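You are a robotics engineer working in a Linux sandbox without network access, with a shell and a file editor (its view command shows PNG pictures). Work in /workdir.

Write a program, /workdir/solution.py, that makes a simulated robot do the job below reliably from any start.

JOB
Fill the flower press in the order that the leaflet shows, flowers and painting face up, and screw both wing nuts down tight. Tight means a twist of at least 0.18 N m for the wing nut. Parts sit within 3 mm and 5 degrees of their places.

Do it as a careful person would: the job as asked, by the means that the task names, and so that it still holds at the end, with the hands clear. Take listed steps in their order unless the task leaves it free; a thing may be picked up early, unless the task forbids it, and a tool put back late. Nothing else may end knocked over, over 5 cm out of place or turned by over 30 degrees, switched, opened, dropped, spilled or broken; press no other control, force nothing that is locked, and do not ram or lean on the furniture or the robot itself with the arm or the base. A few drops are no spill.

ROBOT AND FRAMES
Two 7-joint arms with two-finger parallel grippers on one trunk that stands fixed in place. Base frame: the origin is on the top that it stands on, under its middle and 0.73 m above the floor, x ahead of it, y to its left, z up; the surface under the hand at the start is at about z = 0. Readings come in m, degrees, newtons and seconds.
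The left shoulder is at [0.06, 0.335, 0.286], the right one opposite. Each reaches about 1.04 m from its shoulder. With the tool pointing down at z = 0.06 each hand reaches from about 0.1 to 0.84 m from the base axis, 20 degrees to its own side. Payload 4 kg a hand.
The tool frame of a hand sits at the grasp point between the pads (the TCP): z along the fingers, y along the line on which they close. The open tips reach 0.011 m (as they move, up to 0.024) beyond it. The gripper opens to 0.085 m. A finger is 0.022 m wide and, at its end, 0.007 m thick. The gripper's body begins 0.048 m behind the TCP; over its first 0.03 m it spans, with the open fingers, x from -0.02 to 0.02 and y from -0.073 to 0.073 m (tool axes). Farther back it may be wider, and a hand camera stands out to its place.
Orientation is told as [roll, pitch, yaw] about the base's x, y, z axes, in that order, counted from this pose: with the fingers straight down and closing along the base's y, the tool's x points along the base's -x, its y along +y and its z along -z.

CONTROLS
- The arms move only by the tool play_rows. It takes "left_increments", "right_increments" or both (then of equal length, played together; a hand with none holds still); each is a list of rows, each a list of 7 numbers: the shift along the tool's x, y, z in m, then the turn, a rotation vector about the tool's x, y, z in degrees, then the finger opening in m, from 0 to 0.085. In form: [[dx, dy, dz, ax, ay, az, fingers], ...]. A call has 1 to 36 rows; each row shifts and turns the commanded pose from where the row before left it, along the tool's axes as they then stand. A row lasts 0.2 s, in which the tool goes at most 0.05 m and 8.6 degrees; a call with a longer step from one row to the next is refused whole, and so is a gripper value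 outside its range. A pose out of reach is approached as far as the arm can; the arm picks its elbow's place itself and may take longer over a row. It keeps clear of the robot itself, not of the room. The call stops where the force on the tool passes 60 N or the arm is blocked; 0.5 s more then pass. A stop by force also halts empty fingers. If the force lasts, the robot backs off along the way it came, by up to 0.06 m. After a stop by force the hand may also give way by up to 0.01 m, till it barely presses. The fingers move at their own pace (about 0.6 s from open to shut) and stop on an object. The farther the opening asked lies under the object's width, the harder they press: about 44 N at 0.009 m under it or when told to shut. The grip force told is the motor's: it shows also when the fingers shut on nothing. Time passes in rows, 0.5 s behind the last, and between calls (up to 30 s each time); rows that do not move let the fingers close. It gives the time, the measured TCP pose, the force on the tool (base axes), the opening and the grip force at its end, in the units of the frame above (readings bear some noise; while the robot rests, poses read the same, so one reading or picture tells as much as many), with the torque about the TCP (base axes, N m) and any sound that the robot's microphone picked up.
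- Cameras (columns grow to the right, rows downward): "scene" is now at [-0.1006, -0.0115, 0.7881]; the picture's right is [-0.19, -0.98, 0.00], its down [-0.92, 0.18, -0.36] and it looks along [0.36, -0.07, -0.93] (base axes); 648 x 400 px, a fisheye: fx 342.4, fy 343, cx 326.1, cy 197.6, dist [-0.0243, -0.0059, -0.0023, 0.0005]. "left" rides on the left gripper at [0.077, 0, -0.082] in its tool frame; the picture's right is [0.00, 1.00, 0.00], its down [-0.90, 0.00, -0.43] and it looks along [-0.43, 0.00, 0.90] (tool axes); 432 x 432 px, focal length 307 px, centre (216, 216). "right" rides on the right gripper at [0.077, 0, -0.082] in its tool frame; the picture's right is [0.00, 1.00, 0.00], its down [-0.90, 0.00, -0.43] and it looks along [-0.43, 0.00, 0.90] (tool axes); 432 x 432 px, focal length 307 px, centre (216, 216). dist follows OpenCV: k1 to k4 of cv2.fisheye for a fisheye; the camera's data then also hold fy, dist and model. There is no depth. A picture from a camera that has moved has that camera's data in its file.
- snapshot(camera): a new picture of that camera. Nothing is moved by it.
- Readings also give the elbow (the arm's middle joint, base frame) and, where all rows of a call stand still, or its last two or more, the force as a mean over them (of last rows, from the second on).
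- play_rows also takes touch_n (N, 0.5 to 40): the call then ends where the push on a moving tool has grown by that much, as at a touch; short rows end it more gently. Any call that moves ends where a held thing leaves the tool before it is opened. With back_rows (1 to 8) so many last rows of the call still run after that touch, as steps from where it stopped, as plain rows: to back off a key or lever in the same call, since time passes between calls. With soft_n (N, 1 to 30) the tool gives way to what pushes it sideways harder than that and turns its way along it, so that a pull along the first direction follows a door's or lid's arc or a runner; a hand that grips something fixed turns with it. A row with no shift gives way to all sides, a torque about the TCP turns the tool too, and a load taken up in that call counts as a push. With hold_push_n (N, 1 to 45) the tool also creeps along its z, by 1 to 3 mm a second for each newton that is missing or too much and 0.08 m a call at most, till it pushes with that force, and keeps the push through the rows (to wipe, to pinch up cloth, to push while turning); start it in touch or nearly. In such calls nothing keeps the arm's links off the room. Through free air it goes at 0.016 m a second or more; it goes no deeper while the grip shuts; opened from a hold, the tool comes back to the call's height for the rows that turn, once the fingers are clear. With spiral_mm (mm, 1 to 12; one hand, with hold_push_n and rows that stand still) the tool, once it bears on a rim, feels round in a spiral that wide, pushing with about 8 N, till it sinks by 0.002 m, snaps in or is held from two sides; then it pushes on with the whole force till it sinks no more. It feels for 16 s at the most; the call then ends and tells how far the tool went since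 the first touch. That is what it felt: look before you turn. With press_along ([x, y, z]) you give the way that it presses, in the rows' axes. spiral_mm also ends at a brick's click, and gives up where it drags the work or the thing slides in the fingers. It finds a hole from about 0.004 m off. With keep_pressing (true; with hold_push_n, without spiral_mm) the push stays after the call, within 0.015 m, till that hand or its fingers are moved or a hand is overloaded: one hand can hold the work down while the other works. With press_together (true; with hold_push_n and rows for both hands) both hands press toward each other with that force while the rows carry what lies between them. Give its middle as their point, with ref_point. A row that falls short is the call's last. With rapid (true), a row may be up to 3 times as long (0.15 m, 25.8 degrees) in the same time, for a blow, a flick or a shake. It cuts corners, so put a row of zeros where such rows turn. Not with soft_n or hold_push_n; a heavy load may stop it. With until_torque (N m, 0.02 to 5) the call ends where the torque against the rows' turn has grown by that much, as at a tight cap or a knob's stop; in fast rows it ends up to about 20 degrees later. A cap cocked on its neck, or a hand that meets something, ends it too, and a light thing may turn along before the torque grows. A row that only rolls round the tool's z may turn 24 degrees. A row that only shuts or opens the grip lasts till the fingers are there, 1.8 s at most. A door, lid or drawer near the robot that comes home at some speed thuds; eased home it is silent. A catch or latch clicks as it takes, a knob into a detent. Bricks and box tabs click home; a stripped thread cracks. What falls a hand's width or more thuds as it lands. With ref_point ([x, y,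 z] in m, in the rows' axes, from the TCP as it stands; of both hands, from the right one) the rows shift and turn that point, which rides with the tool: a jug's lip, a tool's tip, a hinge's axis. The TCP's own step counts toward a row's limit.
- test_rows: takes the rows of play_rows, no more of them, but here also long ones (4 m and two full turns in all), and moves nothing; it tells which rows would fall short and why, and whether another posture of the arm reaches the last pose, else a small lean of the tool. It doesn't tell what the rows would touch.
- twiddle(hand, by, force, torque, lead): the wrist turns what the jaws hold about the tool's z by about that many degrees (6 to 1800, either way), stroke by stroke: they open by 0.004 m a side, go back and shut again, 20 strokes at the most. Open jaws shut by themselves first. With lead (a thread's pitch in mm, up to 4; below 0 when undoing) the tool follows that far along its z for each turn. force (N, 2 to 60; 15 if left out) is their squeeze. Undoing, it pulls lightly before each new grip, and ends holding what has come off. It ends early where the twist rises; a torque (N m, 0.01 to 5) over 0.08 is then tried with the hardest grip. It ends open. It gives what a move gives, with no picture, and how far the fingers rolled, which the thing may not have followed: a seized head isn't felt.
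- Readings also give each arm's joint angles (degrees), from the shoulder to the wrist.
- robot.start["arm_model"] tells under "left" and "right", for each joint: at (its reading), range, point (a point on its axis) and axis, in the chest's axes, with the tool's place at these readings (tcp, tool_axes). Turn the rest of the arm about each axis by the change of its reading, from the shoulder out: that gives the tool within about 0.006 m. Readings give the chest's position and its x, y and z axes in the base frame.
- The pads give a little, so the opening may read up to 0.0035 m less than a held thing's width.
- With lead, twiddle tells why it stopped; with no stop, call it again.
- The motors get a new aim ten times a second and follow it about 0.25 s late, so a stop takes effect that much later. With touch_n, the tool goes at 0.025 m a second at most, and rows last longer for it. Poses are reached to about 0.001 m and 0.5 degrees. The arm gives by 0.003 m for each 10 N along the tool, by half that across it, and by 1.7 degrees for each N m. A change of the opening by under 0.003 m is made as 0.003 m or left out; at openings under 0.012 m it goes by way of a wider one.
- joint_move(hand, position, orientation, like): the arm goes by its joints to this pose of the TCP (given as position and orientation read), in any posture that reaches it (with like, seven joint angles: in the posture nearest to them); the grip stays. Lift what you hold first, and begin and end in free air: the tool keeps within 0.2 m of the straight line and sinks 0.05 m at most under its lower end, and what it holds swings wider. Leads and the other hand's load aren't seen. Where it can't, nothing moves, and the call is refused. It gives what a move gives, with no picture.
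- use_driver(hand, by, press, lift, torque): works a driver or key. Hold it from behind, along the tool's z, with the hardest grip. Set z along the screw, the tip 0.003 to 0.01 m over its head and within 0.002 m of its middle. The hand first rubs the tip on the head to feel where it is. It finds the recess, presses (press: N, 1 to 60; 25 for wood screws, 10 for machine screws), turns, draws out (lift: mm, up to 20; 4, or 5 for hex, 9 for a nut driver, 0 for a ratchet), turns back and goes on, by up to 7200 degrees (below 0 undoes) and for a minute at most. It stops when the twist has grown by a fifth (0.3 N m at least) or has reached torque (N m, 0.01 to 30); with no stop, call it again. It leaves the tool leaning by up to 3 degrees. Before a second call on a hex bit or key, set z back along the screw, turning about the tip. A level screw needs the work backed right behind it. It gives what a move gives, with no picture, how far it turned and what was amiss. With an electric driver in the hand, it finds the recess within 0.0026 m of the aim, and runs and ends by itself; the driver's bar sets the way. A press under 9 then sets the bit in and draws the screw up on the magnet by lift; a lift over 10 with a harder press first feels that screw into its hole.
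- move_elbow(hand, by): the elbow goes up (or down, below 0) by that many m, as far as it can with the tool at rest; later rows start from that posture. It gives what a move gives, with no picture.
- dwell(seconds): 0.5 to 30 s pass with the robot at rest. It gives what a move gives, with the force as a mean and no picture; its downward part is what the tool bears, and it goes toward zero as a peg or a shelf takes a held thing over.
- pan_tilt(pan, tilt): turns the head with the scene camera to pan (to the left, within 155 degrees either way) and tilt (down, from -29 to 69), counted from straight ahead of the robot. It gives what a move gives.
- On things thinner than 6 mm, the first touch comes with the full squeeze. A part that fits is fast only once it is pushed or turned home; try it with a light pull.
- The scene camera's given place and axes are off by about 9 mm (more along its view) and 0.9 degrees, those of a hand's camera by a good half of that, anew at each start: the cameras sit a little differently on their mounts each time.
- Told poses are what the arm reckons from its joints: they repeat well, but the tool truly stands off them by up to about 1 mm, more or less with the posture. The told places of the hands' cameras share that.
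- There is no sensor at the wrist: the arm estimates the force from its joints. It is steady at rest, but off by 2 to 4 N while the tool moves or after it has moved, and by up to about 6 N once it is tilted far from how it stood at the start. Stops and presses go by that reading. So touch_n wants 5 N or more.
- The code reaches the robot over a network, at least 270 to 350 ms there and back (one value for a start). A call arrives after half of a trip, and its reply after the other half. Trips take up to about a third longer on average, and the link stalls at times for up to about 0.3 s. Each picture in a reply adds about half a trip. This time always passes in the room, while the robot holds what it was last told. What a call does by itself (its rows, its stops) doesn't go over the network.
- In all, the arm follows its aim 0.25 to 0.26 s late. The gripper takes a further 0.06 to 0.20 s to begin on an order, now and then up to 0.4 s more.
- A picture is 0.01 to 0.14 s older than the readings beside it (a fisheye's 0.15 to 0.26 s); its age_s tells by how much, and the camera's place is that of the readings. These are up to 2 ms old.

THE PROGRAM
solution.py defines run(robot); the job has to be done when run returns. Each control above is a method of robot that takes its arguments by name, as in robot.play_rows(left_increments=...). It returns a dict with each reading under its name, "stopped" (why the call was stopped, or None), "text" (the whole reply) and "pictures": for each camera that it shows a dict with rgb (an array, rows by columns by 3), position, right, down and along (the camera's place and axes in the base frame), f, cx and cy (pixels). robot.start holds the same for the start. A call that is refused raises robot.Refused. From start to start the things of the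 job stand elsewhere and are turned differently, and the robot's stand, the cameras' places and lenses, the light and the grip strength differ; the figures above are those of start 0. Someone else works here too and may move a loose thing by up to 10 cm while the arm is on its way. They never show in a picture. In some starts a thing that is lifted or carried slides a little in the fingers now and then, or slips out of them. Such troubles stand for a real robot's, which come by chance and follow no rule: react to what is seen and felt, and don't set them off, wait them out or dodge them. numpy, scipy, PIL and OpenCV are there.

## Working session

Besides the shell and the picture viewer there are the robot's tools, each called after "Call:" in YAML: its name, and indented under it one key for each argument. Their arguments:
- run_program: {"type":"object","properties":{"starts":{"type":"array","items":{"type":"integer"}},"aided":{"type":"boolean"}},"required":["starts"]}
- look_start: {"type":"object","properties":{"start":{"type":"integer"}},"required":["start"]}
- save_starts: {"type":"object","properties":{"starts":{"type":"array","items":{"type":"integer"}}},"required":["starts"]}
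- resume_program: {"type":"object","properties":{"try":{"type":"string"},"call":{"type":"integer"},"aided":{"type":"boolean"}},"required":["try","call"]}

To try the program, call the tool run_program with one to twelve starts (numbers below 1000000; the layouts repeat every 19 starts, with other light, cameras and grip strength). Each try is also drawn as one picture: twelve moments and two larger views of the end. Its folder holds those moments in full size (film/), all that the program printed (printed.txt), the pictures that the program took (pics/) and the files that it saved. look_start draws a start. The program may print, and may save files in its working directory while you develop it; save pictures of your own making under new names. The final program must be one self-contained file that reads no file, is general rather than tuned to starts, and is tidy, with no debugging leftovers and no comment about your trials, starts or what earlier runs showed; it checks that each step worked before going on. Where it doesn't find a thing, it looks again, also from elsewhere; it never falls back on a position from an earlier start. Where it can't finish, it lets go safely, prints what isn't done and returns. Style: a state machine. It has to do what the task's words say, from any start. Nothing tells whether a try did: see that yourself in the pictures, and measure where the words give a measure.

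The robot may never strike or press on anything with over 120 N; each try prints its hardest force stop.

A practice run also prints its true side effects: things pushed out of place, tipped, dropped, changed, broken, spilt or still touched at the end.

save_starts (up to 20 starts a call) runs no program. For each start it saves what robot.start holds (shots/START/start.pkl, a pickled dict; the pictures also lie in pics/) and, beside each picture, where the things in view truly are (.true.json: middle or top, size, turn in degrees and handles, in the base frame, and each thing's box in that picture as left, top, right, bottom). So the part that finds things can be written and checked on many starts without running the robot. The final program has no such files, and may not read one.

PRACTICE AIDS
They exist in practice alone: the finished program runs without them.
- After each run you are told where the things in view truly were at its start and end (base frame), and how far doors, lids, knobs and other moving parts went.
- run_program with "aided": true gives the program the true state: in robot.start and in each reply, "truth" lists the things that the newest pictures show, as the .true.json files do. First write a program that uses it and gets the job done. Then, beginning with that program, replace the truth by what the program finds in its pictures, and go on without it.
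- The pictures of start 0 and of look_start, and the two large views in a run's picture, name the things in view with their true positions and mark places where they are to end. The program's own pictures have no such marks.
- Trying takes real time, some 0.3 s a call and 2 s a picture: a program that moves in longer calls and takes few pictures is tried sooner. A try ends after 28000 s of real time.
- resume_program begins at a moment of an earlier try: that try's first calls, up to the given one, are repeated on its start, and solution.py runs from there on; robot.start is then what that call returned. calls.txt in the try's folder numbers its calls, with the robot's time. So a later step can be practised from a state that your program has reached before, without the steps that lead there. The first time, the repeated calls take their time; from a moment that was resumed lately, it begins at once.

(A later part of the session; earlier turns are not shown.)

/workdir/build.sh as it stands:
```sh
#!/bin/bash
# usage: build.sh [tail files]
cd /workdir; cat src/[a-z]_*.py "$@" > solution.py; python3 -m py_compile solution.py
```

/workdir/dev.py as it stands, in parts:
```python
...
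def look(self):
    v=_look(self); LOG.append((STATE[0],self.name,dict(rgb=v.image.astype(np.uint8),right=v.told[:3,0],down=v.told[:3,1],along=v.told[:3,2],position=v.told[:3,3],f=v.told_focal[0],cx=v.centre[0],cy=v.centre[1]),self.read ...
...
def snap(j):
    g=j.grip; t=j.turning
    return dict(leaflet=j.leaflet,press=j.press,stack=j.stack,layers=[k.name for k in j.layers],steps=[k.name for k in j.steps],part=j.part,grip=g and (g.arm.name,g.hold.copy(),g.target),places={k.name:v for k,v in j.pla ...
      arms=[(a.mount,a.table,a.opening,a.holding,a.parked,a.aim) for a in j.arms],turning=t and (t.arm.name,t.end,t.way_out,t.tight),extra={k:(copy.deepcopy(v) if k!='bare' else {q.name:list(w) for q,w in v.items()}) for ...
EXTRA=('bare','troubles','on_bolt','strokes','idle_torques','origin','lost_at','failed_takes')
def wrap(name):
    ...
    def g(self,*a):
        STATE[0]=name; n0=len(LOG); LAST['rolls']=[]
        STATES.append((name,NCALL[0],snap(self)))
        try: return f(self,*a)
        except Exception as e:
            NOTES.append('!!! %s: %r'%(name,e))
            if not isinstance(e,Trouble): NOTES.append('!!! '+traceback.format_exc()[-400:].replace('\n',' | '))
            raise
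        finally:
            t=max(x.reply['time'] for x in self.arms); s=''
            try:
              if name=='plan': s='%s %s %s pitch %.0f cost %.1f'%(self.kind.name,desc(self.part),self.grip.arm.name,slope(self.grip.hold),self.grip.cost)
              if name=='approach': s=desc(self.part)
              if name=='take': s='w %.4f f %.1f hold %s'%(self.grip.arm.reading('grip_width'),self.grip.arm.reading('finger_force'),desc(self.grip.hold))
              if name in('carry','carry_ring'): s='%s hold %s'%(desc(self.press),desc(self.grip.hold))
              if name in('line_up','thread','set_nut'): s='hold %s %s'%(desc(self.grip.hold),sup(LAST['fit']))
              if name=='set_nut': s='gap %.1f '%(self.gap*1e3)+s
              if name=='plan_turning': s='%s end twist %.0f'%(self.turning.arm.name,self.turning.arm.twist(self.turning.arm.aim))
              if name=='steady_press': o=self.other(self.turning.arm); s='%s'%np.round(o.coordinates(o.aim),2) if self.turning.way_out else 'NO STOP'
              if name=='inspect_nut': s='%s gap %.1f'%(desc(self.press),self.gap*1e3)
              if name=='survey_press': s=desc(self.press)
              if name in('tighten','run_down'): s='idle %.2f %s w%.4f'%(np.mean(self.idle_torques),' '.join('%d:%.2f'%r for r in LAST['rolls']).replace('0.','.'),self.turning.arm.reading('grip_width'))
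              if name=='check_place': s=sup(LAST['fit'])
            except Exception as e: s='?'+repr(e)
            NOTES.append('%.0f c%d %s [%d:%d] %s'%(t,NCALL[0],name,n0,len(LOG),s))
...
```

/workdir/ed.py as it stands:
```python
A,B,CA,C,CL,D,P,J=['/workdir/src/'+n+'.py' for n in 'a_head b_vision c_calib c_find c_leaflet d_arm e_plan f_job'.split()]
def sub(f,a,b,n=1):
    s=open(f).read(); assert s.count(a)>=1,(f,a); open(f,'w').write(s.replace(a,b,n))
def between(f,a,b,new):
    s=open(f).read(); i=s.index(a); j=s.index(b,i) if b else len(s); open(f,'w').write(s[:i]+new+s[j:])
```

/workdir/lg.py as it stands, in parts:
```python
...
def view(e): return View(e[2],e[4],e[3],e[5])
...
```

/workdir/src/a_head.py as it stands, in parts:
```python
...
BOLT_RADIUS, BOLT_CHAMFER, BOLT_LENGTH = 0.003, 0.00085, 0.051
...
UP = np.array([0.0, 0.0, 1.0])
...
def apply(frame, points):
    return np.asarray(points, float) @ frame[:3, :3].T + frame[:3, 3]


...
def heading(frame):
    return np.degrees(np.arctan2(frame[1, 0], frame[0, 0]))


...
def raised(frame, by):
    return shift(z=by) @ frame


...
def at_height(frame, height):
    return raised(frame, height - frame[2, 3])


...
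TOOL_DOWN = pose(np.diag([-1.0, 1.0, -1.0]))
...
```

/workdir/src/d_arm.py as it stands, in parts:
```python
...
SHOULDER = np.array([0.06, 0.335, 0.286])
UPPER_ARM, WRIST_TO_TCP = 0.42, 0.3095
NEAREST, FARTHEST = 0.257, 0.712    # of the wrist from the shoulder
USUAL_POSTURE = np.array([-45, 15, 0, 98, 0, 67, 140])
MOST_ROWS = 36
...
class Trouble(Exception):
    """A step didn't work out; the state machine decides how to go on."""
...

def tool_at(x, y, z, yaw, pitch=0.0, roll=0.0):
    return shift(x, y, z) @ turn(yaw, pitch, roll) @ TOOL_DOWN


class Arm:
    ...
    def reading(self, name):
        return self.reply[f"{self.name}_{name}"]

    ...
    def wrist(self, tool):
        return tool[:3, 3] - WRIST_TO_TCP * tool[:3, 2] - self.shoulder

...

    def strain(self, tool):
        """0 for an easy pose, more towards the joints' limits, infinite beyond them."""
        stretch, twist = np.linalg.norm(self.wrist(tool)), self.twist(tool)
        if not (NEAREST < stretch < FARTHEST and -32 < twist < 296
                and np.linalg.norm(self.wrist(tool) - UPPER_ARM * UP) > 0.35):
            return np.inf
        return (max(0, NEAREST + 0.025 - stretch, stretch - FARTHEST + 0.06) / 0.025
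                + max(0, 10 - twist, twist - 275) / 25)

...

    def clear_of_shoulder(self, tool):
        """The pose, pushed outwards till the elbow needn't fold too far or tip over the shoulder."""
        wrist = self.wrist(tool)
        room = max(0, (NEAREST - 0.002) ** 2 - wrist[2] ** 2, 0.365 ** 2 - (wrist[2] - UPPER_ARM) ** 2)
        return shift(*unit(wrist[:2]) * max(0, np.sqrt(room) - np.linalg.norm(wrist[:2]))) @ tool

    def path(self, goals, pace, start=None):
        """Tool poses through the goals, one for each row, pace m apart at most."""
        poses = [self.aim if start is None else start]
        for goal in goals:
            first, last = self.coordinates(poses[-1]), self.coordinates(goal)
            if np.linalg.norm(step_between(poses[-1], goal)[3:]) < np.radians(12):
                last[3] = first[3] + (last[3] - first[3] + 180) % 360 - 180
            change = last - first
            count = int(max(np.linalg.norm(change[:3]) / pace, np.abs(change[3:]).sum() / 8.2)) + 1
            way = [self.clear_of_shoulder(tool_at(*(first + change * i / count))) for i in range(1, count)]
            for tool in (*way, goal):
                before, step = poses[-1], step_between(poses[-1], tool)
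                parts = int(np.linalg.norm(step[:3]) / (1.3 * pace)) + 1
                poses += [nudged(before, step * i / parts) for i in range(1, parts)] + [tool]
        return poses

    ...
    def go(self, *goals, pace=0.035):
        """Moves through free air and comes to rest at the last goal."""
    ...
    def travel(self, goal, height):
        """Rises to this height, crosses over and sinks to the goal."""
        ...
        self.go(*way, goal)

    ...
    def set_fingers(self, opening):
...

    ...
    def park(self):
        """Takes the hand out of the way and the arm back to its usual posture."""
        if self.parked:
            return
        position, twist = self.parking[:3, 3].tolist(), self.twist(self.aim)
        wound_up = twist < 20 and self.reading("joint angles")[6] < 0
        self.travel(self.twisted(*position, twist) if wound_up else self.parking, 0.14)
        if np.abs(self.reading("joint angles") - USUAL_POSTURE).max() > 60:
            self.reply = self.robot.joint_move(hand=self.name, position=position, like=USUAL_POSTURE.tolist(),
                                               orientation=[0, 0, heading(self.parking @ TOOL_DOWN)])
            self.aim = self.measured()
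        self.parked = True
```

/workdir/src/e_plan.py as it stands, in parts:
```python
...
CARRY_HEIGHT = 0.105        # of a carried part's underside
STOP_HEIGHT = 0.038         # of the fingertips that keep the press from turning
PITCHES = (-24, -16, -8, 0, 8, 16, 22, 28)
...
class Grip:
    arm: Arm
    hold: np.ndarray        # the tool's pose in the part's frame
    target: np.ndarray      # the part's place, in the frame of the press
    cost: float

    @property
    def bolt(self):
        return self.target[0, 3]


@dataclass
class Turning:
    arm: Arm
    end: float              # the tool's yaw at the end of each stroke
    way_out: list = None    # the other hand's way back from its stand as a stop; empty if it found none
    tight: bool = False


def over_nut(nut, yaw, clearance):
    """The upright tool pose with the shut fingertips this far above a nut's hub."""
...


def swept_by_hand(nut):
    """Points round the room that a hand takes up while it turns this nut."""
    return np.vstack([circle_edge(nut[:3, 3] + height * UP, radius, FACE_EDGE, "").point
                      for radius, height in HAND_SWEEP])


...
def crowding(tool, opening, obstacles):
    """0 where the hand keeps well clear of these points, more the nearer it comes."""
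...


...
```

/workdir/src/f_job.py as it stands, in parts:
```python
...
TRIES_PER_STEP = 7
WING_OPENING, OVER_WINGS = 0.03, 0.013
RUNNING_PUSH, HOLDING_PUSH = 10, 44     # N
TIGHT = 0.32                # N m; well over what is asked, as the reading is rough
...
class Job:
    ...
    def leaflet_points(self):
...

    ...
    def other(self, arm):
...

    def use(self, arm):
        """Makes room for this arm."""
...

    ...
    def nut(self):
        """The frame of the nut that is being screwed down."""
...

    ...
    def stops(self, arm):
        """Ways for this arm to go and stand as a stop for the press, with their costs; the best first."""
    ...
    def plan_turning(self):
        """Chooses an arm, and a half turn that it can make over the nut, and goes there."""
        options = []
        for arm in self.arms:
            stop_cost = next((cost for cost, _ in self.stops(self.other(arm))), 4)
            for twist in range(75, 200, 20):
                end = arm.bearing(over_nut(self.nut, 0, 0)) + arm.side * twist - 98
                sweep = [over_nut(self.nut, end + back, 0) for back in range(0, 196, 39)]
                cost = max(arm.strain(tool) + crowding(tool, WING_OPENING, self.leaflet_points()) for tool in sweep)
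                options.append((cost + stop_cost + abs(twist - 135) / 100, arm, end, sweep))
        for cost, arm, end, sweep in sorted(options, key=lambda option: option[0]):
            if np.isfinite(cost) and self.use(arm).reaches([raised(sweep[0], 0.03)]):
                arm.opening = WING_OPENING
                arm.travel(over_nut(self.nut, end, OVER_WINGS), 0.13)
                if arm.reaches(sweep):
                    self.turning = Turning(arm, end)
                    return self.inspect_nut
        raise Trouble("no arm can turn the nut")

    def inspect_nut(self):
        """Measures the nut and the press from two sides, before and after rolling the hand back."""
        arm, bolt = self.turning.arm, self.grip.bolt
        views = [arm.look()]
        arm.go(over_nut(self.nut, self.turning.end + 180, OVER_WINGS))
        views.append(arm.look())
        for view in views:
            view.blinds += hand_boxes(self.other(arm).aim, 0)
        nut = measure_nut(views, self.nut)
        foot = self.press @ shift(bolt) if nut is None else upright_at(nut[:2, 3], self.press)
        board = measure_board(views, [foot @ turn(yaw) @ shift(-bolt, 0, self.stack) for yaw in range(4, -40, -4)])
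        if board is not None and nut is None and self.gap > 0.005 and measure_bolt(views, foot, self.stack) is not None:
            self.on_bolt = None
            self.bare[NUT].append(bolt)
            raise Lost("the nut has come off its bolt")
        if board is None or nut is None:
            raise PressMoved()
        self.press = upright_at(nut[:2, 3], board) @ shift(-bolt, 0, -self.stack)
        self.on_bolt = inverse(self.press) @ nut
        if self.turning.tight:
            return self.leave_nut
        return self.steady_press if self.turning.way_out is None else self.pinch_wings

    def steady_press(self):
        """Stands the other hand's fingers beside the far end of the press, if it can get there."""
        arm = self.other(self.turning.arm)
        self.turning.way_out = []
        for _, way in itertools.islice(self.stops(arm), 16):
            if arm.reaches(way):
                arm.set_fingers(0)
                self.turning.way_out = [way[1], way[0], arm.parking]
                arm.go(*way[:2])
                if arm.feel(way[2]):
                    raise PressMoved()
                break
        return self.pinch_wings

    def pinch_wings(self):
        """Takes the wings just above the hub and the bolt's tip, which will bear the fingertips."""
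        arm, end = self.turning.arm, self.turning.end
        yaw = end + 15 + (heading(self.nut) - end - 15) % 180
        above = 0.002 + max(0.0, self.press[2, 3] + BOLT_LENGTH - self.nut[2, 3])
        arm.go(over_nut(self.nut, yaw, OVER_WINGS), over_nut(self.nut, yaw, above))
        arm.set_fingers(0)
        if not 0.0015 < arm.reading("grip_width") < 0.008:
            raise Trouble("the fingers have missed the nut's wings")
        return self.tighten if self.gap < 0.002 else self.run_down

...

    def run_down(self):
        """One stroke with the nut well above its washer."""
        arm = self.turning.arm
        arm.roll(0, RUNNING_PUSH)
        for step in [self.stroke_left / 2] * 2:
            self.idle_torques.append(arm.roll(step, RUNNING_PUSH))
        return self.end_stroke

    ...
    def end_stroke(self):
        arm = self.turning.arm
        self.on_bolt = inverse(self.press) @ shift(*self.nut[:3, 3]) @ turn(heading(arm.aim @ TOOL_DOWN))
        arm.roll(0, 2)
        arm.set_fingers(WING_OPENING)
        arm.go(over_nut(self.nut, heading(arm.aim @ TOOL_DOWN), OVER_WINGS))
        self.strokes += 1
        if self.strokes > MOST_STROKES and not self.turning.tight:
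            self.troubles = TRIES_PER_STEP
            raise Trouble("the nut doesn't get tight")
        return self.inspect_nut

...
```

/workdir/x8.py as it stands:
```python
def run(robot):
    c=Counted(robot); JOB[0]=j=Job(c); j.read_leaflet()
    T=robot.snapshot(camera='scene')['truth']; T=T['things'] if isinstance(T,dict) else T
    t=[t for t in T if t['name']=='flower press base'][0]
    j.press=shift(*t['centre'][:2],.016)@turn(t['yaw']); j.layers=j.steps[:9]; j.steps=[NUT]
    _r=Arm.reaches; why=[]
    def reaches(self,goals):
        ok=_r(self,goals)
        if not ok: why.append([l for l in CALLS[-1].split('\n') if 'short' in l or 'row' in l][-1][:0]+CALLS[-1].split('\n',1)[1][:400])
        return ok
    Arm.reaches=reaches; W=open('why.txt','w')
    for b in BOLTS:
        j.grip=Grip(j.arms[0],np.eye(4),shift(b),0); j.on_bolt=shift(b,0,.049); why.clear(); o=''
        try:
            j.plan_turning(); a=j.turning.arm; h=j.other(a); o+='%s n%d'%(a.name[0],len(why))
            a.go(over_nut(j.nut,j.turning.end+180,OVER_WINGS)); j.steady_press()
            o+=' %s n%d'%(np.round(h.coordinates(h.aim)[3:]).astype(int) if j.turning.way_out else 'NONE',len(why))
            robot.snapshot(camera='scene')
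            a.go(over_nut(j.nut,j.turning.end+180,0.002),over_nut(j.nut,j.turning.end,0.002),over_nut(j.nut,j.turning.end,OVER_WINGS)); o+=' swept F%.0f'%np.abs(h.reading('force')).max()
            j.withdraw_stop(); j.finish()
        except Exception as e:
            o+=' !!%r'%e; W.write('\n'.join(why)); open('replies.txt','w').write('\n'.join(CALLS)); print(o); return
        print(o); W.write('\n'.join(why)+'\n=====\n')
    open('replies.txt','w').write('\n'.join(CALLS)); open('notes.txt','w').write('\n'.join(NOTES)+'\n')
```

```bash
cd /workdir && python3 - <<'E'
from ed import *
between(D,'    def strain(self','    def clear_of_shoulder','''    def strain(self, tool, twist=None):
        """0 for an easy pose, more towards the joints' limits or a shoulder's column, infinite beyond."""
        stretch = np.linalg.norm(self.wrist(tool))
        twist, most_twist = (self.twist(tool), 296) if twist is None else (twist, MOST_TWIST)
        camera = apply(tool, CAMERA_CORNERS)
        room = np.hypot(camera[:, 0] - SHOULDER[0], np.abs(camera[:, 1]) - SHOULDER[1]).min()
        if not (NEAREST < stretch < FARTHEST and LEAST_TWIST < twist < most_twist and room > 0.065
                and np.linalg.norm(self.wrist(tool) - UPPER_ARM * UP) > 0.35):
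            return np.inf
        return (max(0, NEAREST + 0.025 - stretch, stretch - FARTHEST + 0.06) / 0.025
                + max(0, 10 - twist, twist - most_twist + 21) / 25 + max(0, 0.08 - room) / 0.015)

    def coordinates(self, tool, twist):
        roll, pitch, _ = Rotation.from_matrix((tool @ TOOL_DOWN)[:3, :3]).as_euler("xyz", degrees=True)
        return np.r_[tool[:3, 3], self.bearing(tool) + self.side * twist, pitch, roll]

''')
between(D,'        poses = [self.aim if start is None else start]','            change = last - first','''        poses = [self.aim if start is None else start]
        twist = self.twist(poses[0])
        if start is None:
            twist = nearest_turn(twist, 180 - self.reading("joint angles")[6])
        for goal in goals:
            first, near = self.coordinates(poses[-1], twist), nearest_turn(self.twist(goal), twist)
            twist = near if abs(near - twist) < 50 and LEAST_TWIST - 8 < near < MOST_TWIST else self.twist(goal)
            last = self.coordinates(goal, twist)
''')
sub(D,'''USUAL_POSTURE =''','''LEAST_TWIST, MOST_TWIST = -32, 380
CAMERA_CORNERS = ((0.085, -0.03, -0.09), (0.085, 0.03, -0.09))
USUAL_POSTURE =''')
sub(D,'''def tool_at(''','''def nearest_turn(angle, other):
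    """The angle, give or take full turns, that is nearest to the other."""
    return other + (angle - other + 180) % 360 - 180


def tool_at(''')
between(D,"        position, twist = self.parking","        if np.abs(self.reading","        self.travel(self.parking, 0.14)\n")
sub(D,"position=position, like=USUAL_POSTURE.tolist(),\n                                               orientation=[0, 0, heading(self.parking @ TOOL_DOWN)])","position=self.parking[:3, 3].tolist(),\n                                               orientation=[0, 0, heading(self.parking @ TOOL_DOWN)],\n                                               like=USUAL_POSTURE.tolist())")
sub(P,'''    way_out: list''','''    span: float             # how far it can roll back from there
    way_out: list''')
sub(P,'''def swept_by_hand(''','''def sweeps(arm, nut, obstacles):
    """The ways for this arm to turn a nut, each with its cost and tool poses from a stroke's middle to both ends."""
    bearing = arm.bearing(over_nut(nut, 0, 0))
    for span, middle in itertools.product((195, 165), range(75, 295, 10)):
        backs = span * np.array([0.5, 0.25, 0, 0.25, 0.5, 0.75, 1])
        end = bearing + arm.side * middle - span / 2
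        tools = [over_nut(nut, end + back, 0.002) for back in backs]
        cost = max(arm.strain(tool, middle + arm.side * (back - span / 2)) + crowding(tool, WING_OPENING, obstacles)
                   for tool, back in zip(tools, backs))
        if np.isfinite(cost):
            yield cost + abs(middle - 150) / 100 + (195 - span) / 15, Turning(arm, end, span), tools


def swept_by_hand(''')
sub(P,'STOP_HEIGHT =','WING_OPENING, OVER_WINGS = 0.03, 0.013\nSTOP_HEIGHT =')
sub(J,'WING_OPENING, OVER_WINGS = 0.03, 0.013\n','')
between(J,'        options = []\n        for arm in self.arms:\n            stop_cost','        for view in views:\n            view.blinds += hand','''        stop_cost = {arm: next((cost for cost, _ in self.stops(self.other(arm))), 4) for arm in self.arms}
        options = [option for arm in self.arms for option in sweeps(arm, self.nut, self.leaflet_points())]
        for _, turning, tools in sorted(options, key=lambda option: option[0] + stop_cost[option[1].arm]):
            arm = self.use(turning.arm)
            if arm.reaches([at_height(tools[0], 0.13), *tools]):
                arm.opening = WING_OPENING
                arm.travel(raised(tools[0], OVER_WINGS), 0.13)
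                self.turning = turning
                self.roll_to(0)
                return self.inspect_nut
        raise Trouble("no arm can turn the nut")

    @property
    def stroke_left(self):
        return (heading(self.turning.arm.aim @ TOOL_DOWN) - self.turning.end + 90) % 360 - 90

    def roll_to(self, back, *then):
        """Rolls the hand, above the wings, to so many degrees before a stroke's end."""
        backs = np.linspace(self.stroke_left, back, int(abs(back - self.stroke_left) / 40) + 2)[1:]
        self.turning.arm.go(*(over_nut(self.nut, self.turning.end + each, OVER_WINGS) for each in backs), *then)

    def inspect_nut(self):
        """Measures the nut and the press from two sides, before and after rolling the hand back."""
        arm, bolt = self.turning.arm, self.grip.bolt
        views = [arm.look()]
        self.roll_to(min(180, self.turning.span))
        views.append(arm.look())
''')
between(J,'''        """Takes the wings just above''','        arm.set_fingers(0)\n        if not 0.0015','''        """Takes the wings just above the hub and the bolt's tip, which will bear the fingertips.

        Where the hand can't roll back far enough, the shutting fingers bring the wings round.
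        """
        arm, end = self.turning.arm, self.turning.end
        back = min(self.turning.span, 15 + (heading(self.nut) - end - 15) % 180)
        above = 0.002 + max(0.0, self.press[2, 3] + BOLT_LENGTH - self.nut[2, 3])
        self.roll_to(back, over_nut(self.nut, end + back, above))
''')
sub(J,'''    @property
    def stroke_left(self):
        return (heading(self.turning.arm.aim @ TOOL_DOWN) - self.turning.end + 90) % 360 - 90

    def run_down''','    def run_down')
sub(J,"        arm.go(over_nut(self.nut, heading(arm.aim @ TOOL_DOWN), OVER_WINGS))\n","        self.roll_to(self.stroke_left)\n")
s=open('dev.py').read()
s=s.replace("(t.arm.name,t.end,t.way_out,t.tight)","(t.arm.name,t.end,t.span,t.way_out,t.tight)").replace("o.coordinates(o.aim)","o.coordinates(o.aim,o.twist(o.aim))").replace("s='%s end twist %.0f'%(self.turning.arm.name,self.turning.arm.twist(self.turning.arm.aim))","s='%s span %d j7 %.0f'%(self.turning.arm.name,self.turning.span,self.turning.arm.reading('joint angles')[6])")
open('dev.py','w').write(s)
s=open('x8.py').read()
s=s.replace("h.coordinates(h.aim)","h.coordinates(h.aim,h.twist(h.aim))").replace("a.go(over_nut(j.nut,j.turning.end+180,OVER_WINGS)); j.steady","o+=' span %d j7 %.0f'%(j.turning.span,a.reading('joint angles')[6]); j.roll_to(min(180,j.turning.span)); j.steady")
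s=s.replace("a.go(over_nut(j.nut,j.turning.end+180,0.002),over_nut(j.nut,j.turning.end,0.002),over_nut(j.nut,j.turning.end,OVER_WINGS));","j.roll_to(j.turning.span); j.roll_to(0); j.roll_to(180);").replace("            robot.snapshot(camera='scene')\n","")
open('x8.py','w').write(s)
E
./build.sh dev.py x8.py
```

```text
(no output)
```

Call:
run_program:
  starts: [1,3,10]
  aided: true

```text
start 1: the program ran to its end; ended at 70 s after 19 calls; force stops 0; side effects: none; picture: runs/030_start1/film.png
truly, at the start (base frame, m): flower press base middle [0.209, 0.277, 0.034], turned -157.0 degrees; daisy blotter middle [0.259, 0.472, 0.018], turned 15.0 degrees; corrugated pad middle [0.241, 0.071, 0.018], turned -18.0 degrees; fern blotter middle [0.219, 0.627, 0.018], turned 15.0 degrees; corrugated pad middle [0.216, -0.005, 0.018], turned -18.0 degrees; pansy blotter middle [0.279, 0.395, 0.018], turned 15.0 degrees; corrugated pad middle [0.192, -0.081, 0.018], turned -18.0 degrees; poppy blotter middle [0.239, 0.55, 0.018], turned 15.0 degrees; corrugated pad middle [0.168, -0.157, 0.018], turned -18.0 degrees; painted top board middle [0.425, 0.205, 0.006], turned 98.0 degrees; steel washer middle [0.451, 0.398, 0.022], turned 88.0 degrees; steel washer middle [0.44, -0.032, 0.022], turned 67.0 degrees; wing nut middle [0.454, 0.458, 0.03], turned 88.0 degrees; wing nut middle [0.417, -0.088, 0.03], turned 67.0 degrees; peg block middle [0.428, -0.06, 0.013], turned -113.0 degrees; drying rest middle [0.204, -0.043, 0.008], turned -108.0 degrees
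truly, at the end (base frame, m): flower press base middle [0.209, 0.277, 0.034], turned -157.0 degrees; daisy blotter middle [0.259, 0.472, 0.018], turned 15.0 degrees; corrugated pad middle [0.241, 0.071, 0.018], turned -18.0 degrees; fern blotter middle [0.219, 0.627, 0.018], turned 15.0 degrees; corrugated pad middle [0.216, -0.005, 0.018], turned -18.0 degrees; pansy blotter middle [0.279, 0.395, 0.018], turned 15.0 degrees; corrugated pad middle [0.192, -0.081, 0.018], turned -18.0 degrees; poppy blotter middle [0.239, 0.55, 0.018], turned 15.0 degrees; corrugated pad middle [0.168, -0.157, 0.018], turned -18.0 degrees; painted top board middle [0.425, 0.205, 0.006], turned 98.0 degrees; steel washer middle [0.451, 0.398, 0.022], turned 88.0 degrees; wing nut middle [0.454, 0.458, 0.03], turned 88.0 degrees; picture card middle [0.348, -0.6, 0.055], turned -90.0 degrees; picture card middle [0.398, -0.6, 0.055], turned -90.0 degrees; picture card middle [0.348, -0.52, 0.055], turned -90.0 degrees; picture card middle [0.398, -0.52, 0.055], turned -90.0 degrees
r n0 span 195 j7 -53 NONE n0 swept F1
 !!Trouble('no arm can turn the nut')

start 3: the program ran to its end; ended at 123 s after 28 calls; force stops 0; side effects: none; picture: runs/030_start3/film.png
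truly, at the start (base frame, m): flower press base middle [0.2, 0.195, 0.034], turned 128.0 degrees; daisy blotter middle [0.266, 0.425, 0.018], turned -7.0 degrees; corrugated pad middle [0.268, -0.032, 0.018], turned -15.0 degrees; fern blotter middle [0.284, 0.584, 0.018], turned -7.0 degrees; corrugated pad middle [0.247, -0.11, 0.018], turned -15.0 degrees; pansy blotter middle [0.256, 0.345, 0.018], turned -7.0 degrees; corrugated pad middle [0.226, -0.187, 0.018], turned -15.0 degrees; poppy blotter middle [0.275, 0.504, 0.018], turned -7.0 degrees; corrugated pad middle [0.206, -0.264, 0.018], turned -15.0 degrees; painted top board middle [0.382, 0.15, 0.006], turned -47.0 degrees; steel washer middle [0.424, 0.371, 0.022], turned 100.0 degrees; steel washer middle [0.422, -0.027, 0.022], turned 106.0 degrees; wing nut middle [0.413, 0.43, 0.03], turned 100.0 degrees; wing nut middle [0.439, -0.084, 0.03], turned 106.0 degrees; peg block middle [0.431, -0.056, 0.013], turned -74.0 degrees; peg block middle [0.418, 0.4, 0.013], turned -80.0 degrees
truly, at the end (base frame, m): flower press base middle [0.2, 0.195, 0.034], turned 128.0 degrees; daisy blotter middle [0.266, 0.425, 0.018], turned -7.0 degrees; corrugated pad middle [0.268, -0.032, 0.018], turned -15.0 degrees; fern blotter middle [0.284, 0.584, 0.018], turned -7.0 degrees; corrugated pad middle [0.247, -0.11, 0.018], turned -15.0 degrees; pansy blotter middle [0.256, 0.345, 0.018], turned -7.0 degrees; corrugated pad middle [0.226, -0.187, 0.018], turned -15.0 degrees; poppy blotter middle [0.275, 0.504, 0.018], turned -7.0 degrees; corrugated pad middle [0.206, -0.264, 0.018], turned -15.0 degrees; painted top board middle [0.382, 0.15, 0.006], turned -47.0 degrees; steel washer middle [0.424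, 0.371, 0.022], turned 100.0 degrees; wing nut middle [0.413, 0.43, 0.03], turned 100.0 degrees; picture card middle [0.348, -0.65, 0.055], turned -90.0 degrees; picture card middle [0.298, -0.65, 0.055], turned -90.0 degrees; picture card middle [0.348, -0.57, 0.055], turned -90.0 degrees; picture card middle [0.298, -0.57, 0.055], turned -90.0 degrees
r n0 span 195 j7 -40 [60 50  0] n0 swept F4
r n0 span 195 j7 -171 NONE n0 swept F2

start 10: the program ran to its end; ended at 109 s after 25 calls; force stops 0; side effects: none; picture: runs/030_start10/film.png
truly, at the start (base frame, m): flower press base middle [0.178, 0.185, 0.034], turned 152.0 degrees; daisy blotter middle [0.239, 0.457, 0.018], turned -15.0 degrees; corrugated pad middle [0.252, 0.044, 0.018], turned -24.0 degrees; fern blotter middle [0.281, 0.611, 0.018], turned -15.0 degrees; corrugated pad middle [0.219, -0.029, 0.018], turned -24.0 degrees; pansy blotter middle [0.218, 0.38, 0.018], turned -15.0 degrees; corrugated pad middle [0.186, -0.102, 0.018], turned -24.0 degrees; poppy blotter middle [0.26, 0.534, 0.018], turned -15.0 degrees; corrugated pad middle [0.154, -0.175, 0.018], turned -24.0 degrees; painted top board middle [0.393, 0.232, 0.006], turned 22.0 degrees; steel washer middle [0.412, 0.457, 0.022], turned 92.0 degrees; steel washer middle [0.387, 0.022, 0.022], turned 77.0 degrees; wing nut middle [0.41, 0.517, 0.03], turned 92.0 degrees; wing nut middle [0.373, -0.036, 0.03], turned 77.0 degrees; peg block middle [0.38, -0.007, 0.013], turned -103.0 degrees; drying rest middle [0.203, -0.065, 0.008], turned -114.0 degrees
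truly, at the end (base frame, m): flower press base middle [0.178, 0.185, 0.034], turned 152.0 degrees; daisy blotter middle [0.239, 0.457, 0.018], turned -15.0 degrees; corrugated pad middle [0.252, 0.044, 0.018], turned -24.0 degrees; fern blotter middle [0.281, 0.611, 0.018], turned -15.0 degrees; corrugated pad middle [0.219, -0.029, 0.018], turned -24.0 degrees; pansy blotter middle [0.218, 0.38, 0.018], turned -15.0 degrees; corrugated pad middle [0.186, -0.102, 0.018], turned -24.0 degrees; poppy blotter middle [0.26, 0.534, 0.018], turned -15.0 degrees; corrugated pad middle [0.154, -0.175, 0.018], turned -24.0 degrees; painted top board middle [0.393, 0.232, 0.006], turned 22.0 degrees; steel washer middle [0.412, 0.457, 0.022], turned 92.0 degrees; wing nut middle [0.41, 0.517, 0.03], turned 92.0 degrees; drying rest middle [0.203, -0.065, 0.008], turned -114.0 degrees; peg block middle [0.38, -0.007, 0.013], turned -103.0 degrees; drying rest middle [0.25, 0.496, 0.008], turned -105.0 degrees; leaflet middle [0.612, 0.232, 0.133], turned -91.0 degrees
r n0 span 195 j7 -41 NONE n0 swept F0
r n0 span 165 j7 -163 [100 -20  25] n0 !!Trouble("the right arm doesn't reach its goal")
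```

```bash
cd /workdir; wc -l src/*.py; cat src/a_head.py src/d_arm.py
```

```text
  198 src/a_head.py
  303 src/b_vision.py
   65 src/c_calib.py
  251 src/c_find.py
   49 src/c_leaflet.py
  214 src/d_arm.py
  156 src/e_plan.py
  637 src/f_job.py
 1873 total
"""Fill the flower press in the leaflet's order and screw both wing nuts tight.

Parts are found by colour and size, then measured by fitting their outlines to the
hand cameras' pictures. Poses are 4x4 matrices in the base frame; lengths are in m.
A flat part's frame lies in the middle of its top face, x along it, z up.
"""
import copy
import itertools
from dataclasses import dataclass

import cv2
import numpy as np
from scipy.optimize import least_squares, linear_sum_assignment
from scipy.spatial.transform import Rotation


# ---------------------------------------------------------------- the kit

@dataclass(frozen=True)
class Kind:
    name: str
    size: tuple             # length, width, height of the face
    tint: tuple             # log(red/green), log(blue/green), each less the table's
    mark: tuple = ()        # x and y span of a patch that has more paint than its opposite
    rounding: float = 0.0   # of its edges; a rounded board is measured by its silhouette
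    feet: float = 0.0       # how far the silhouette ends above the table
    bore: float = 0.0042    # the radius of its holes


WOOD, STEEL = (0.50, -0.30), (0.27, 0.04)
BLOTTER = (0.150, 0.050, 0.003)
BLOOM = ((0.022, 0.040), (-0.012, 0.012))
DAISY = Kind("daisy blotter", BLOTTER, (0.04, 0.25), BLOOM)
FERN = Kind("fern blotter", BLOTTER, (0.50, 0.13), ((-0.032, -0.018), (0.008, 0.015)))
PANSY = Kind("pansy blotter", BLOTTER, (0.31, -0.38), BLOOM)
POPPY = Kind("poppy blotter", BLOTTER, (0.06, -0.18), BLOOM)
PAD = Kind("corrugated pad", (0.150, 0.050, 0.004), WOOD)
TOP = Kind("top board", (0.164, 0.056, 0.011), WOOD, ((-0.035, 0.035), (-0.0215, -0.0185)))
BASE = Kind("press base", (0.1644, 0.0565, 0.016), WOOD, rounding=0.001, feet=0.0035)
BLOCK = Kind("peg block", (0.1044, 0.0403, 0.011), WOOD, rounding=0.001)
WASHER = Kind("washer", (0.023, 0.023, 0.002), STEEL, bore=0.0035)
NUT = Kind("wing nut", (0.033, 0.0138, 0.008), STEEL, bore=0.00375)
BLOTTERS = (DAISY, FERN, PANSY, POPPY)
SHEETS = (*BLOTTERS, PAD)
RINGS = (WASHER, NUT)

REST_HEIGHT = 0.016         # the sheets lie this high on their drying rests
HOLE_X = 0.062
BOLT_RADIUS, BOLT_CHAMFER, BOLT_LENGTH = 0.003, 0.00085, 0.051
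PEG_X, PEG_HEIGHT = 0.030, 0.021
BOLTS = (-HOLE_X, HOLE_X)
WING_CREST = ((0.008, 0.0055), (0.0095, 0.0085), (0.011, 0.0097), (0.0125, 0.01), (0.014, 0.0093))


# ---------------------------------------------------------------- poses

UP = np.array([0.0, 0.0, 1.0])


def pose(rotation=np.eye(3), position=(0, 0, 0)):
    matrix = np.eye(4)
    matrix[:3, :3], matrix[:3, 3] = rotation, position
    return matrix


def shift(x=0.0, y=0.0, z=0.0):
    return pose(position=(x, y, z))


def turn(yaw=0.0, pitch=0.0, roll=0.0):
    return pose(Rotation.from_euler("xyz", [roll, pitch, yaw], degrees=True).as_matrix())


def nudged(frame, step):
    """The frame after a small shift and rotation vector (radians) in its own axes."""
    return frame @ pose(cv2.Rodrigues(np.array(step[3:6], float))[0], step[:3])


def step_between(start, end):
    relative = inverse(start) @ end
    return np.r_[relative[:3, 3], Rotation.from_matrix(relative[:3, :3]).as_rotvec()]


def inverse(frame):
    return pose(frame[:3, :3].T, -frame[:3, :3].T @ frame[:3, 3])


def apply(frame, points):
    return np.asarray(points, float) @ frame[:3, :3].T + frame[:3, 3]


def unit(vectors):
    return vectors / (np.linalg.norm(vectors, axis=-1, keepdims=True) + 1e-12)


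def heading(frame):
    return np.degrees(np.arctan2(frame[1, 0], frame[0, 0]))


def slope(frame):
    return np.degrees(np.arccos(min(1.0, abs(frame[2, 2]))))


def levelled(frame):
    return shift(*frame[:3, 3]) @ turn(heading(frame))


def raised(frame, by):
    return shift(z=by) @ frame


def upright_at(place, frame):
    """The level frame that is turned like this one and stands at that x, y."""
    return shift(*place[:2], frame[2, 3]) @ turn(heading(frame))


def at_height(frame, height):
    return raised(frame, height - frame[2, 3])


def same_way(frame, other):
    """The frame, turned half round if its x then points more like the other's."""
    return frame if frame[:3, 0] @ other[:3, 0] > 0 else frame @ turn(180)


def apart(first, second):
    """Level distance between two frames."""
    return np.linalg.norm(first[:2, 3] - second[:2, 3])


def grid(xs, ys, z=0.0):
    x, y = np.meshgrid(xs, ys)
    return np.dstack([x, y, np.full_like(x, z, dtype=float)])


@dataclass
class Box:
    frame: np.ndarray
    low: tuple
    high: tuple

    def corners(self):
        return apply(self.frame, list(itertools.product(*zip(self.low, self.high))))

    def covers(self, place):
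        """Whether this x, y lies within the box, seen from above."""
        local = apply(inverse(self.frame), [*place[:2], self.frame[2, 3]])[:2]
        return bool(np.all((local > self.low[:2]) & (local < self.high[:2])))

    def distance(self, points):
        local = apply(inverse(self.frame), points)
        return np.linalg.norm(local - np.clip(local, self.low, self.high), axis=-1).min()

    def hides(self, points, eye):
        to_box = inverse(self.frame)
        start = apply(to_box, points)
        way = apply(to_box, eye) - start + 1e-12
        first, second = (self.low - start) / way, (self.high - start) / way
        enter, leave = np.minimum(first, second).max(-1), np.maximum(first, second).min(-1)
        return (enter < leave) & (leave > 0) & (enter < 1)


def slab(frame, size, margin=0.0):
    """The box that a flat part fills, with a margin round its sides."""
    x, y = size[0] / 2 + margin, size[1] / 2 + margin
    return Box(frame, (-x, -y, -size[2]), (x, y, 0.0))


# ---------------------------------------------------------------- the gripper

TOOL_DOWN = pose(np.diag([-1.0, 1.0, -1.0]))
CAMERA_IN_TOOL = pose(Rotation.from_euler("ZXY", [90, -25.48, 0], degrees=True).as_matrix(),
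                      (0.077, 0.0, -0.0815))
FINGER_HALF_WIDTH = 0.011
WIDE_OPEN = 0.085


def tip_reach(opening):
    """How far the fingertips stand beyond the TCP."""
    return np.interp(opening, [0.0, 0.015, 0.03, 0.04, 0.05, 0.06, 0.072, 0.085],
                     [0.0239, 0.0242, 0.0235, 0.0225, 0.0211, 0.0188, 0.0155, 0.0109])


def finger_boxes(tool, opening):
    """Generous boxes round the pads, the finger links and the gripper's body."""
    tip, inner = tip_reach(opening), opening / 2
    boxes = [Box(tool, (-0.022, -0.075, -0.09), (0.022, 0.075, -0.046))]
    for side in (tool, tool @ turn(180)):
        boxes += [Box(side, (-0.0125, inner - 0.0008, -0.05), (0.0125, inner + 0.010, tip + 0.001)),
                  Box(side, (-0.015, inner, -0.05), (0.015, inner + 0.019, tip - 0.014)),
                  Box(side, (-0.021, inner - 0.003, -0.06), (0.021, inner + 0.04, tip - 0.038))]
    return boxes


def hand_boxes(tool, opening):
    """The fingers, the gripper's body, the camera and the wrist."""
    return finger_boxes(tool, opening) + [Box(tool, (0.0, -0.025, -0.115), (0.1, 0.025, -0.068)),
                                          Box(tool, (-0.045, -0.045, -0.3), (0.045, 0.045, -0.085))]

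# ---------------------------------------------------------------- the arms

SHOULDER = np.array([0.06, 0.335, 0.286])
UPPER_ARM, WRIST_TO_TCP = 0.42, 0.3095
NEAREST, FARTHEST = 0.257, 0.712    # of the wrist from the shoulder
LEAST_TWIST, MOST_TWIST = -32, 380
CAMERA_CORNERS = ((0.085, -0.03, -0.09), (0.085, 0.03, -0.09))
USUAL_POSTURE = np.array([-45, 15, 0, 98, 0, 67, 140])
MOST_ROWS = 36
TOUCH = 6.0                         # N


class Trouble(Exception):
    """A step didn't work out; the state machine decides how to go on."""


class Lost(Trouble):
    """The part in work is neither in the fingers nor, it seems, in its place."""


class PressMoved(Trouble):
    def __init__(self):
        super().__init__("the press isn't where it was")


def nearest_turn(angle, other):
    """The angle, give or take full turns, that is nearest to the other."""
    return other + (angle - other + 180) % 360 - 180


def tool_at(x, y, z, yaw, pitch=0.0, roll=0.0):
    return shift(x, y, z) @ turn(yaw, pitch, roll) @ TOOL_DOWN


class Arm:
    """One arm with its gripper and camera. It keeps track of the commanded pose, aim."""

    def __init__(self, robot, name):
        self.robot, self.name, self.side = robot, name, 1 if name == "left" else -1
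        self.shoulder = SHOULDER * [1, self.side, 1]
        self.reply = robot.start
        self.aim = self.measured()
        self.opening = WIDE_OPEN
        self.holding = False
        self.mount = np.zeros(7)
        self.table = None
        self.view = None
        self.parked = False
        self.parking = self.twisted(0.33, 0.62 * self.side, 0.26, 40)

    def reading(self, name):
        return self.reply[f"{self.name}_{name}"]

    def measured(self):
        return tool_at(*self.reading("position"), *self.reading("orientation")[::-1])

    def look(self):
        """Takes a picture at rest. Its camera data tell the tool's pose best, so aim follows them."""
        picture = self.robot.snapshot(camera=self.name)["pictures"][self.name]
        self.view = View(picture, self.mount, self.reading("grip_width"), self.table)
        self.aim = self.view.tool
        return self.view

    # -- reach

    def wrist(self, tool):
        return tool[:3, 3] - WRIST_TO_TCP * tool[:3, 2] - self.shoulder

    def bearing(self, tool):
        x, y, _ = self.wrist(tool)
        return np.degrees(np.arctan2(y, x))

    def twist(self, tool):
        """The tool's yaw against the arm's bearing, within the span of the last joint."""
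        return (self.side * (heading(tool @ TOOL_DOWN) - self.bearing(tool)) + 48) % 360 - 48

    def twisted(self, x, y, z, twist, pitch=0.0):
        """The tool pose at this place that has about this twist."""
        bearing = self.bearing(tool_at(x, y, z, 0))
        return tool_at(x, y, z, bearing + self.side * twist, pitch)

    def strain(self, tool, twist=None):
        """0 for an easy pose, more towards the joints' limits or a shoulder's column, infinite beyond."""
        stretch = np.linalg.norm(self.wrist(tool))
        twist, most_twist = (self.twist(tool), 296) if twist is None else (twist, MOST_TWIST)
        camera = apply(tool, CAMERA_CORNERS)
        room = np.hypot(camera[:, 0] - SHOULDER[0], np.abs(camera[:, 1]) - SHOULDER[1]).min()
        if not (NEAREST < stretch < FARTHEST and LEAST_TWIST < twist < most_twist and room > 0.065
                and np.linalg.norm(self.wrist(tool) - UPPER_ARM * UP) > 0.35):
            return np.inf
        return (max(0, NEAREST + 0.025 - stretch, stretch - FARTHEST + 0.06) / 0.025
                + max(0, 10 - twist, twist - most_twist + 21) / 25 + max(0, 0.08 - room) / 0.015)

    def coordinates(self, tool, twist):
        roll, pitch, _ = Rotation.from_matrix((tool @ TOOL_DOWN)[:3, :3]).as_euler("xyz", degrees=True)
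        return np.r_[tool[:3, 3], self.bearing(tool) + self.side * twist, pitch, roll]

    def clear_of_shoulder(self, tool):
        """The pose, pushed outwards till the elbow needn't fold too far or tip over the shoulder."""
        wrist = self.wrist(tool)
        room = max(0, (NEAREST - 0.002) ** 2 - wrist[2] ** 2, 0.365 ** 2 - (wrist[2] - UPPER_ARM) ** 2)
        return shift(*unit(wrist[:2]) * max(0, np.sqrt(room) - np.linalg.norm(wrist[:2]))) @ tool

    def path(self, goals, pace, start=None):
        """Tool poses through the goals, one for each row, pace m apart at most."""
        poses = [self.aim if start is None else start]
        twist = self.twist(poses[0])
        if start is None:
            twist = nearest_turn(twist, 180 - self.reading("joint angles")[6])
        for goal in goals:
            first, near = self.coordinates(poses[-1], twist), nearest_turn(self.twist(goal), twist)
            twist = near if abs(near - twist) < 50 and LEAST_TWIST - 8 < near < MOST_TWIST else self.twist(goal)
            last = self.coordinates(goal, twist)
            change = last - first
            count = int(max(np.linalg.norm(change[:3]) / pace, np.abs(change[3:]).sum() / 8.2)) + 1
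            way = [self.clear_of_shoulder(tool_at(*(first + change * i / count))) for i in range(1, count)]
            for tool in (*way, goal):
                before, step = poses[-1], step_between(poses[-1], tool)
                parts = int(np.linalg.norm(step[:3]) / (1.3 * pace)) + 1
                poses += [nudged(before, step * i / parts) for i in range(1, parts)] + [tool]
        return poses

    def rows(self, poses):
        steps = [step_between(start, end) for start, end in zip(poses, poses[1:])]
        return [[*step[:3].tolist(), *np.degrees(step[3:]).tolist(), self.opening] for step in steps]

    def reaches(self, goals):
        """Asks the robot whether the arm gets through these poses from where it is."""
        poses = self.path(goals, 0.03)
        poses = poses[:-1:len(poses) // (MOST_ROWS - 1) + 1] + poses[-1:]
        reply = self.robot.test_rows(**{f"{self.name}_increments": self.rows(poses)})
        return "fall short" not in reply["text"]

    # -- moving

    def play(self, poses, **options):
        """Plays the rows through these poses. Gives why the arm stopped early, or None."""
        self.parked = False
        for first in range(0, len(poses) - 1, MOST_ROWS):
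            part = poses[first:first + MOST_ROWS + 1]
            self.reply = self.robot.play_rows(**{f"{self.name}_increments": self.rows(part)}, **options)
            self.aim, stopped = part[-1], self.reply["stopped"]
            if stopped or not self.is_at(self.aim):
                self.aim = self.measured()
            if self.holding and not self.grips():
                self.holding = False
                raise Lost("the part has slipped out of the fingers")
            if stopped:
                return stopped
        return None

    def is_at(self, tool):
        off = step_between(tool, self.measured())
        return np.linalg.norm(off[:3]) < 0.0025 and np.linalg.norm(off[3:]) < np.radians(1.3)

    def go(self, *goals, pace=0.035):
        """Moves through free air and comes to rest at the last goal."""
        for ahead in (goals, goals[-1:]):
            stopped = self.play(self.path(ahead, pace) + [goals[-1]] * 2)
            if stopped:
                raise Trouble(stopped)
            if self.is_at(goals[-1]):
                return
        raise Trouble(f"the {self.name} arm doesn't reach its goal")

    def travel(self, goal, height):
        """Rises to this height, crosses over and sinks to the goal."""
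        height = max(height, goal[2, 3])
        way = [at_height(self.aim, height)] if self.aim[2, 3] < height - 0.005 else []
        if goal[2, 3] < height - 0.005:
            way.append(at_height(goal, height))
        self.go(*way, goal)

    def hop(self, goal):
        """Makes a correction too small for the arm to follow, by way of a little lift."""
        self.play([self.aim, raised(goal, 0.005), raised(goal, 0.005), goal, goal, goal])

    def feel(self, goal, pace=0.005):
        """Moves slowly towards the goal; tells whether something was touched on the way."""
        return self.play(self.path([goal], pace) + [goal], touch_n=TOUCH) is not None

    def roll(self, angle, push):
        """Turns clockwise while it pushes down with this force; gives the torque against the turn."""
        count = int(np.ceil(abs(angle) / 20))
        rows = [[0, 0, 0, 0, 0, angle / count, self.opening] for _ in range(count)]
        rows += [[0, 0, 0, 0, 0, 0, self.opening]] * (2 if count else 4)
        self.reply = self.robot.play_rows(**{f"{self.name}_increments": rows}, hold_push_n=push)
        self.aim = self.measured()
        if self.reply["stopped"]:
            raise Trouble(self.reply["stopped"])
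        return self.reading("moment")[2]

    def set_fingers(self, opening):
        self.holding = self.holding and opening <= self.opening
        self.opening = float(np.clip(opening, 0, WIDE_OPEN))
        self.play([self.aim] * 3)

    def grips(self):
        return (self.reading("finger_force") > 4
                and self.reading("grip_width") > self.opening + 0.0007)

    def park(self):
        """Takes the hand out of the way and the arm back to its usual posture."""
        if self.parked:
            return
        self.travel(self.parking, 0.14)
        if np.abs(self.reading("joint angles") - USUAL_POSTURE).max() > 60:
            self.reply = self.robot.joint_move(hand=self.name, position=self.parking[:3, 3].tolist(),
                                               orientation=[0, 0, heading(self.parking @ TOOL_DOWN)],
                                               like=USUAL_POSTURE.tolist())
            self.aim = self.measured()
        self.parked = True
```

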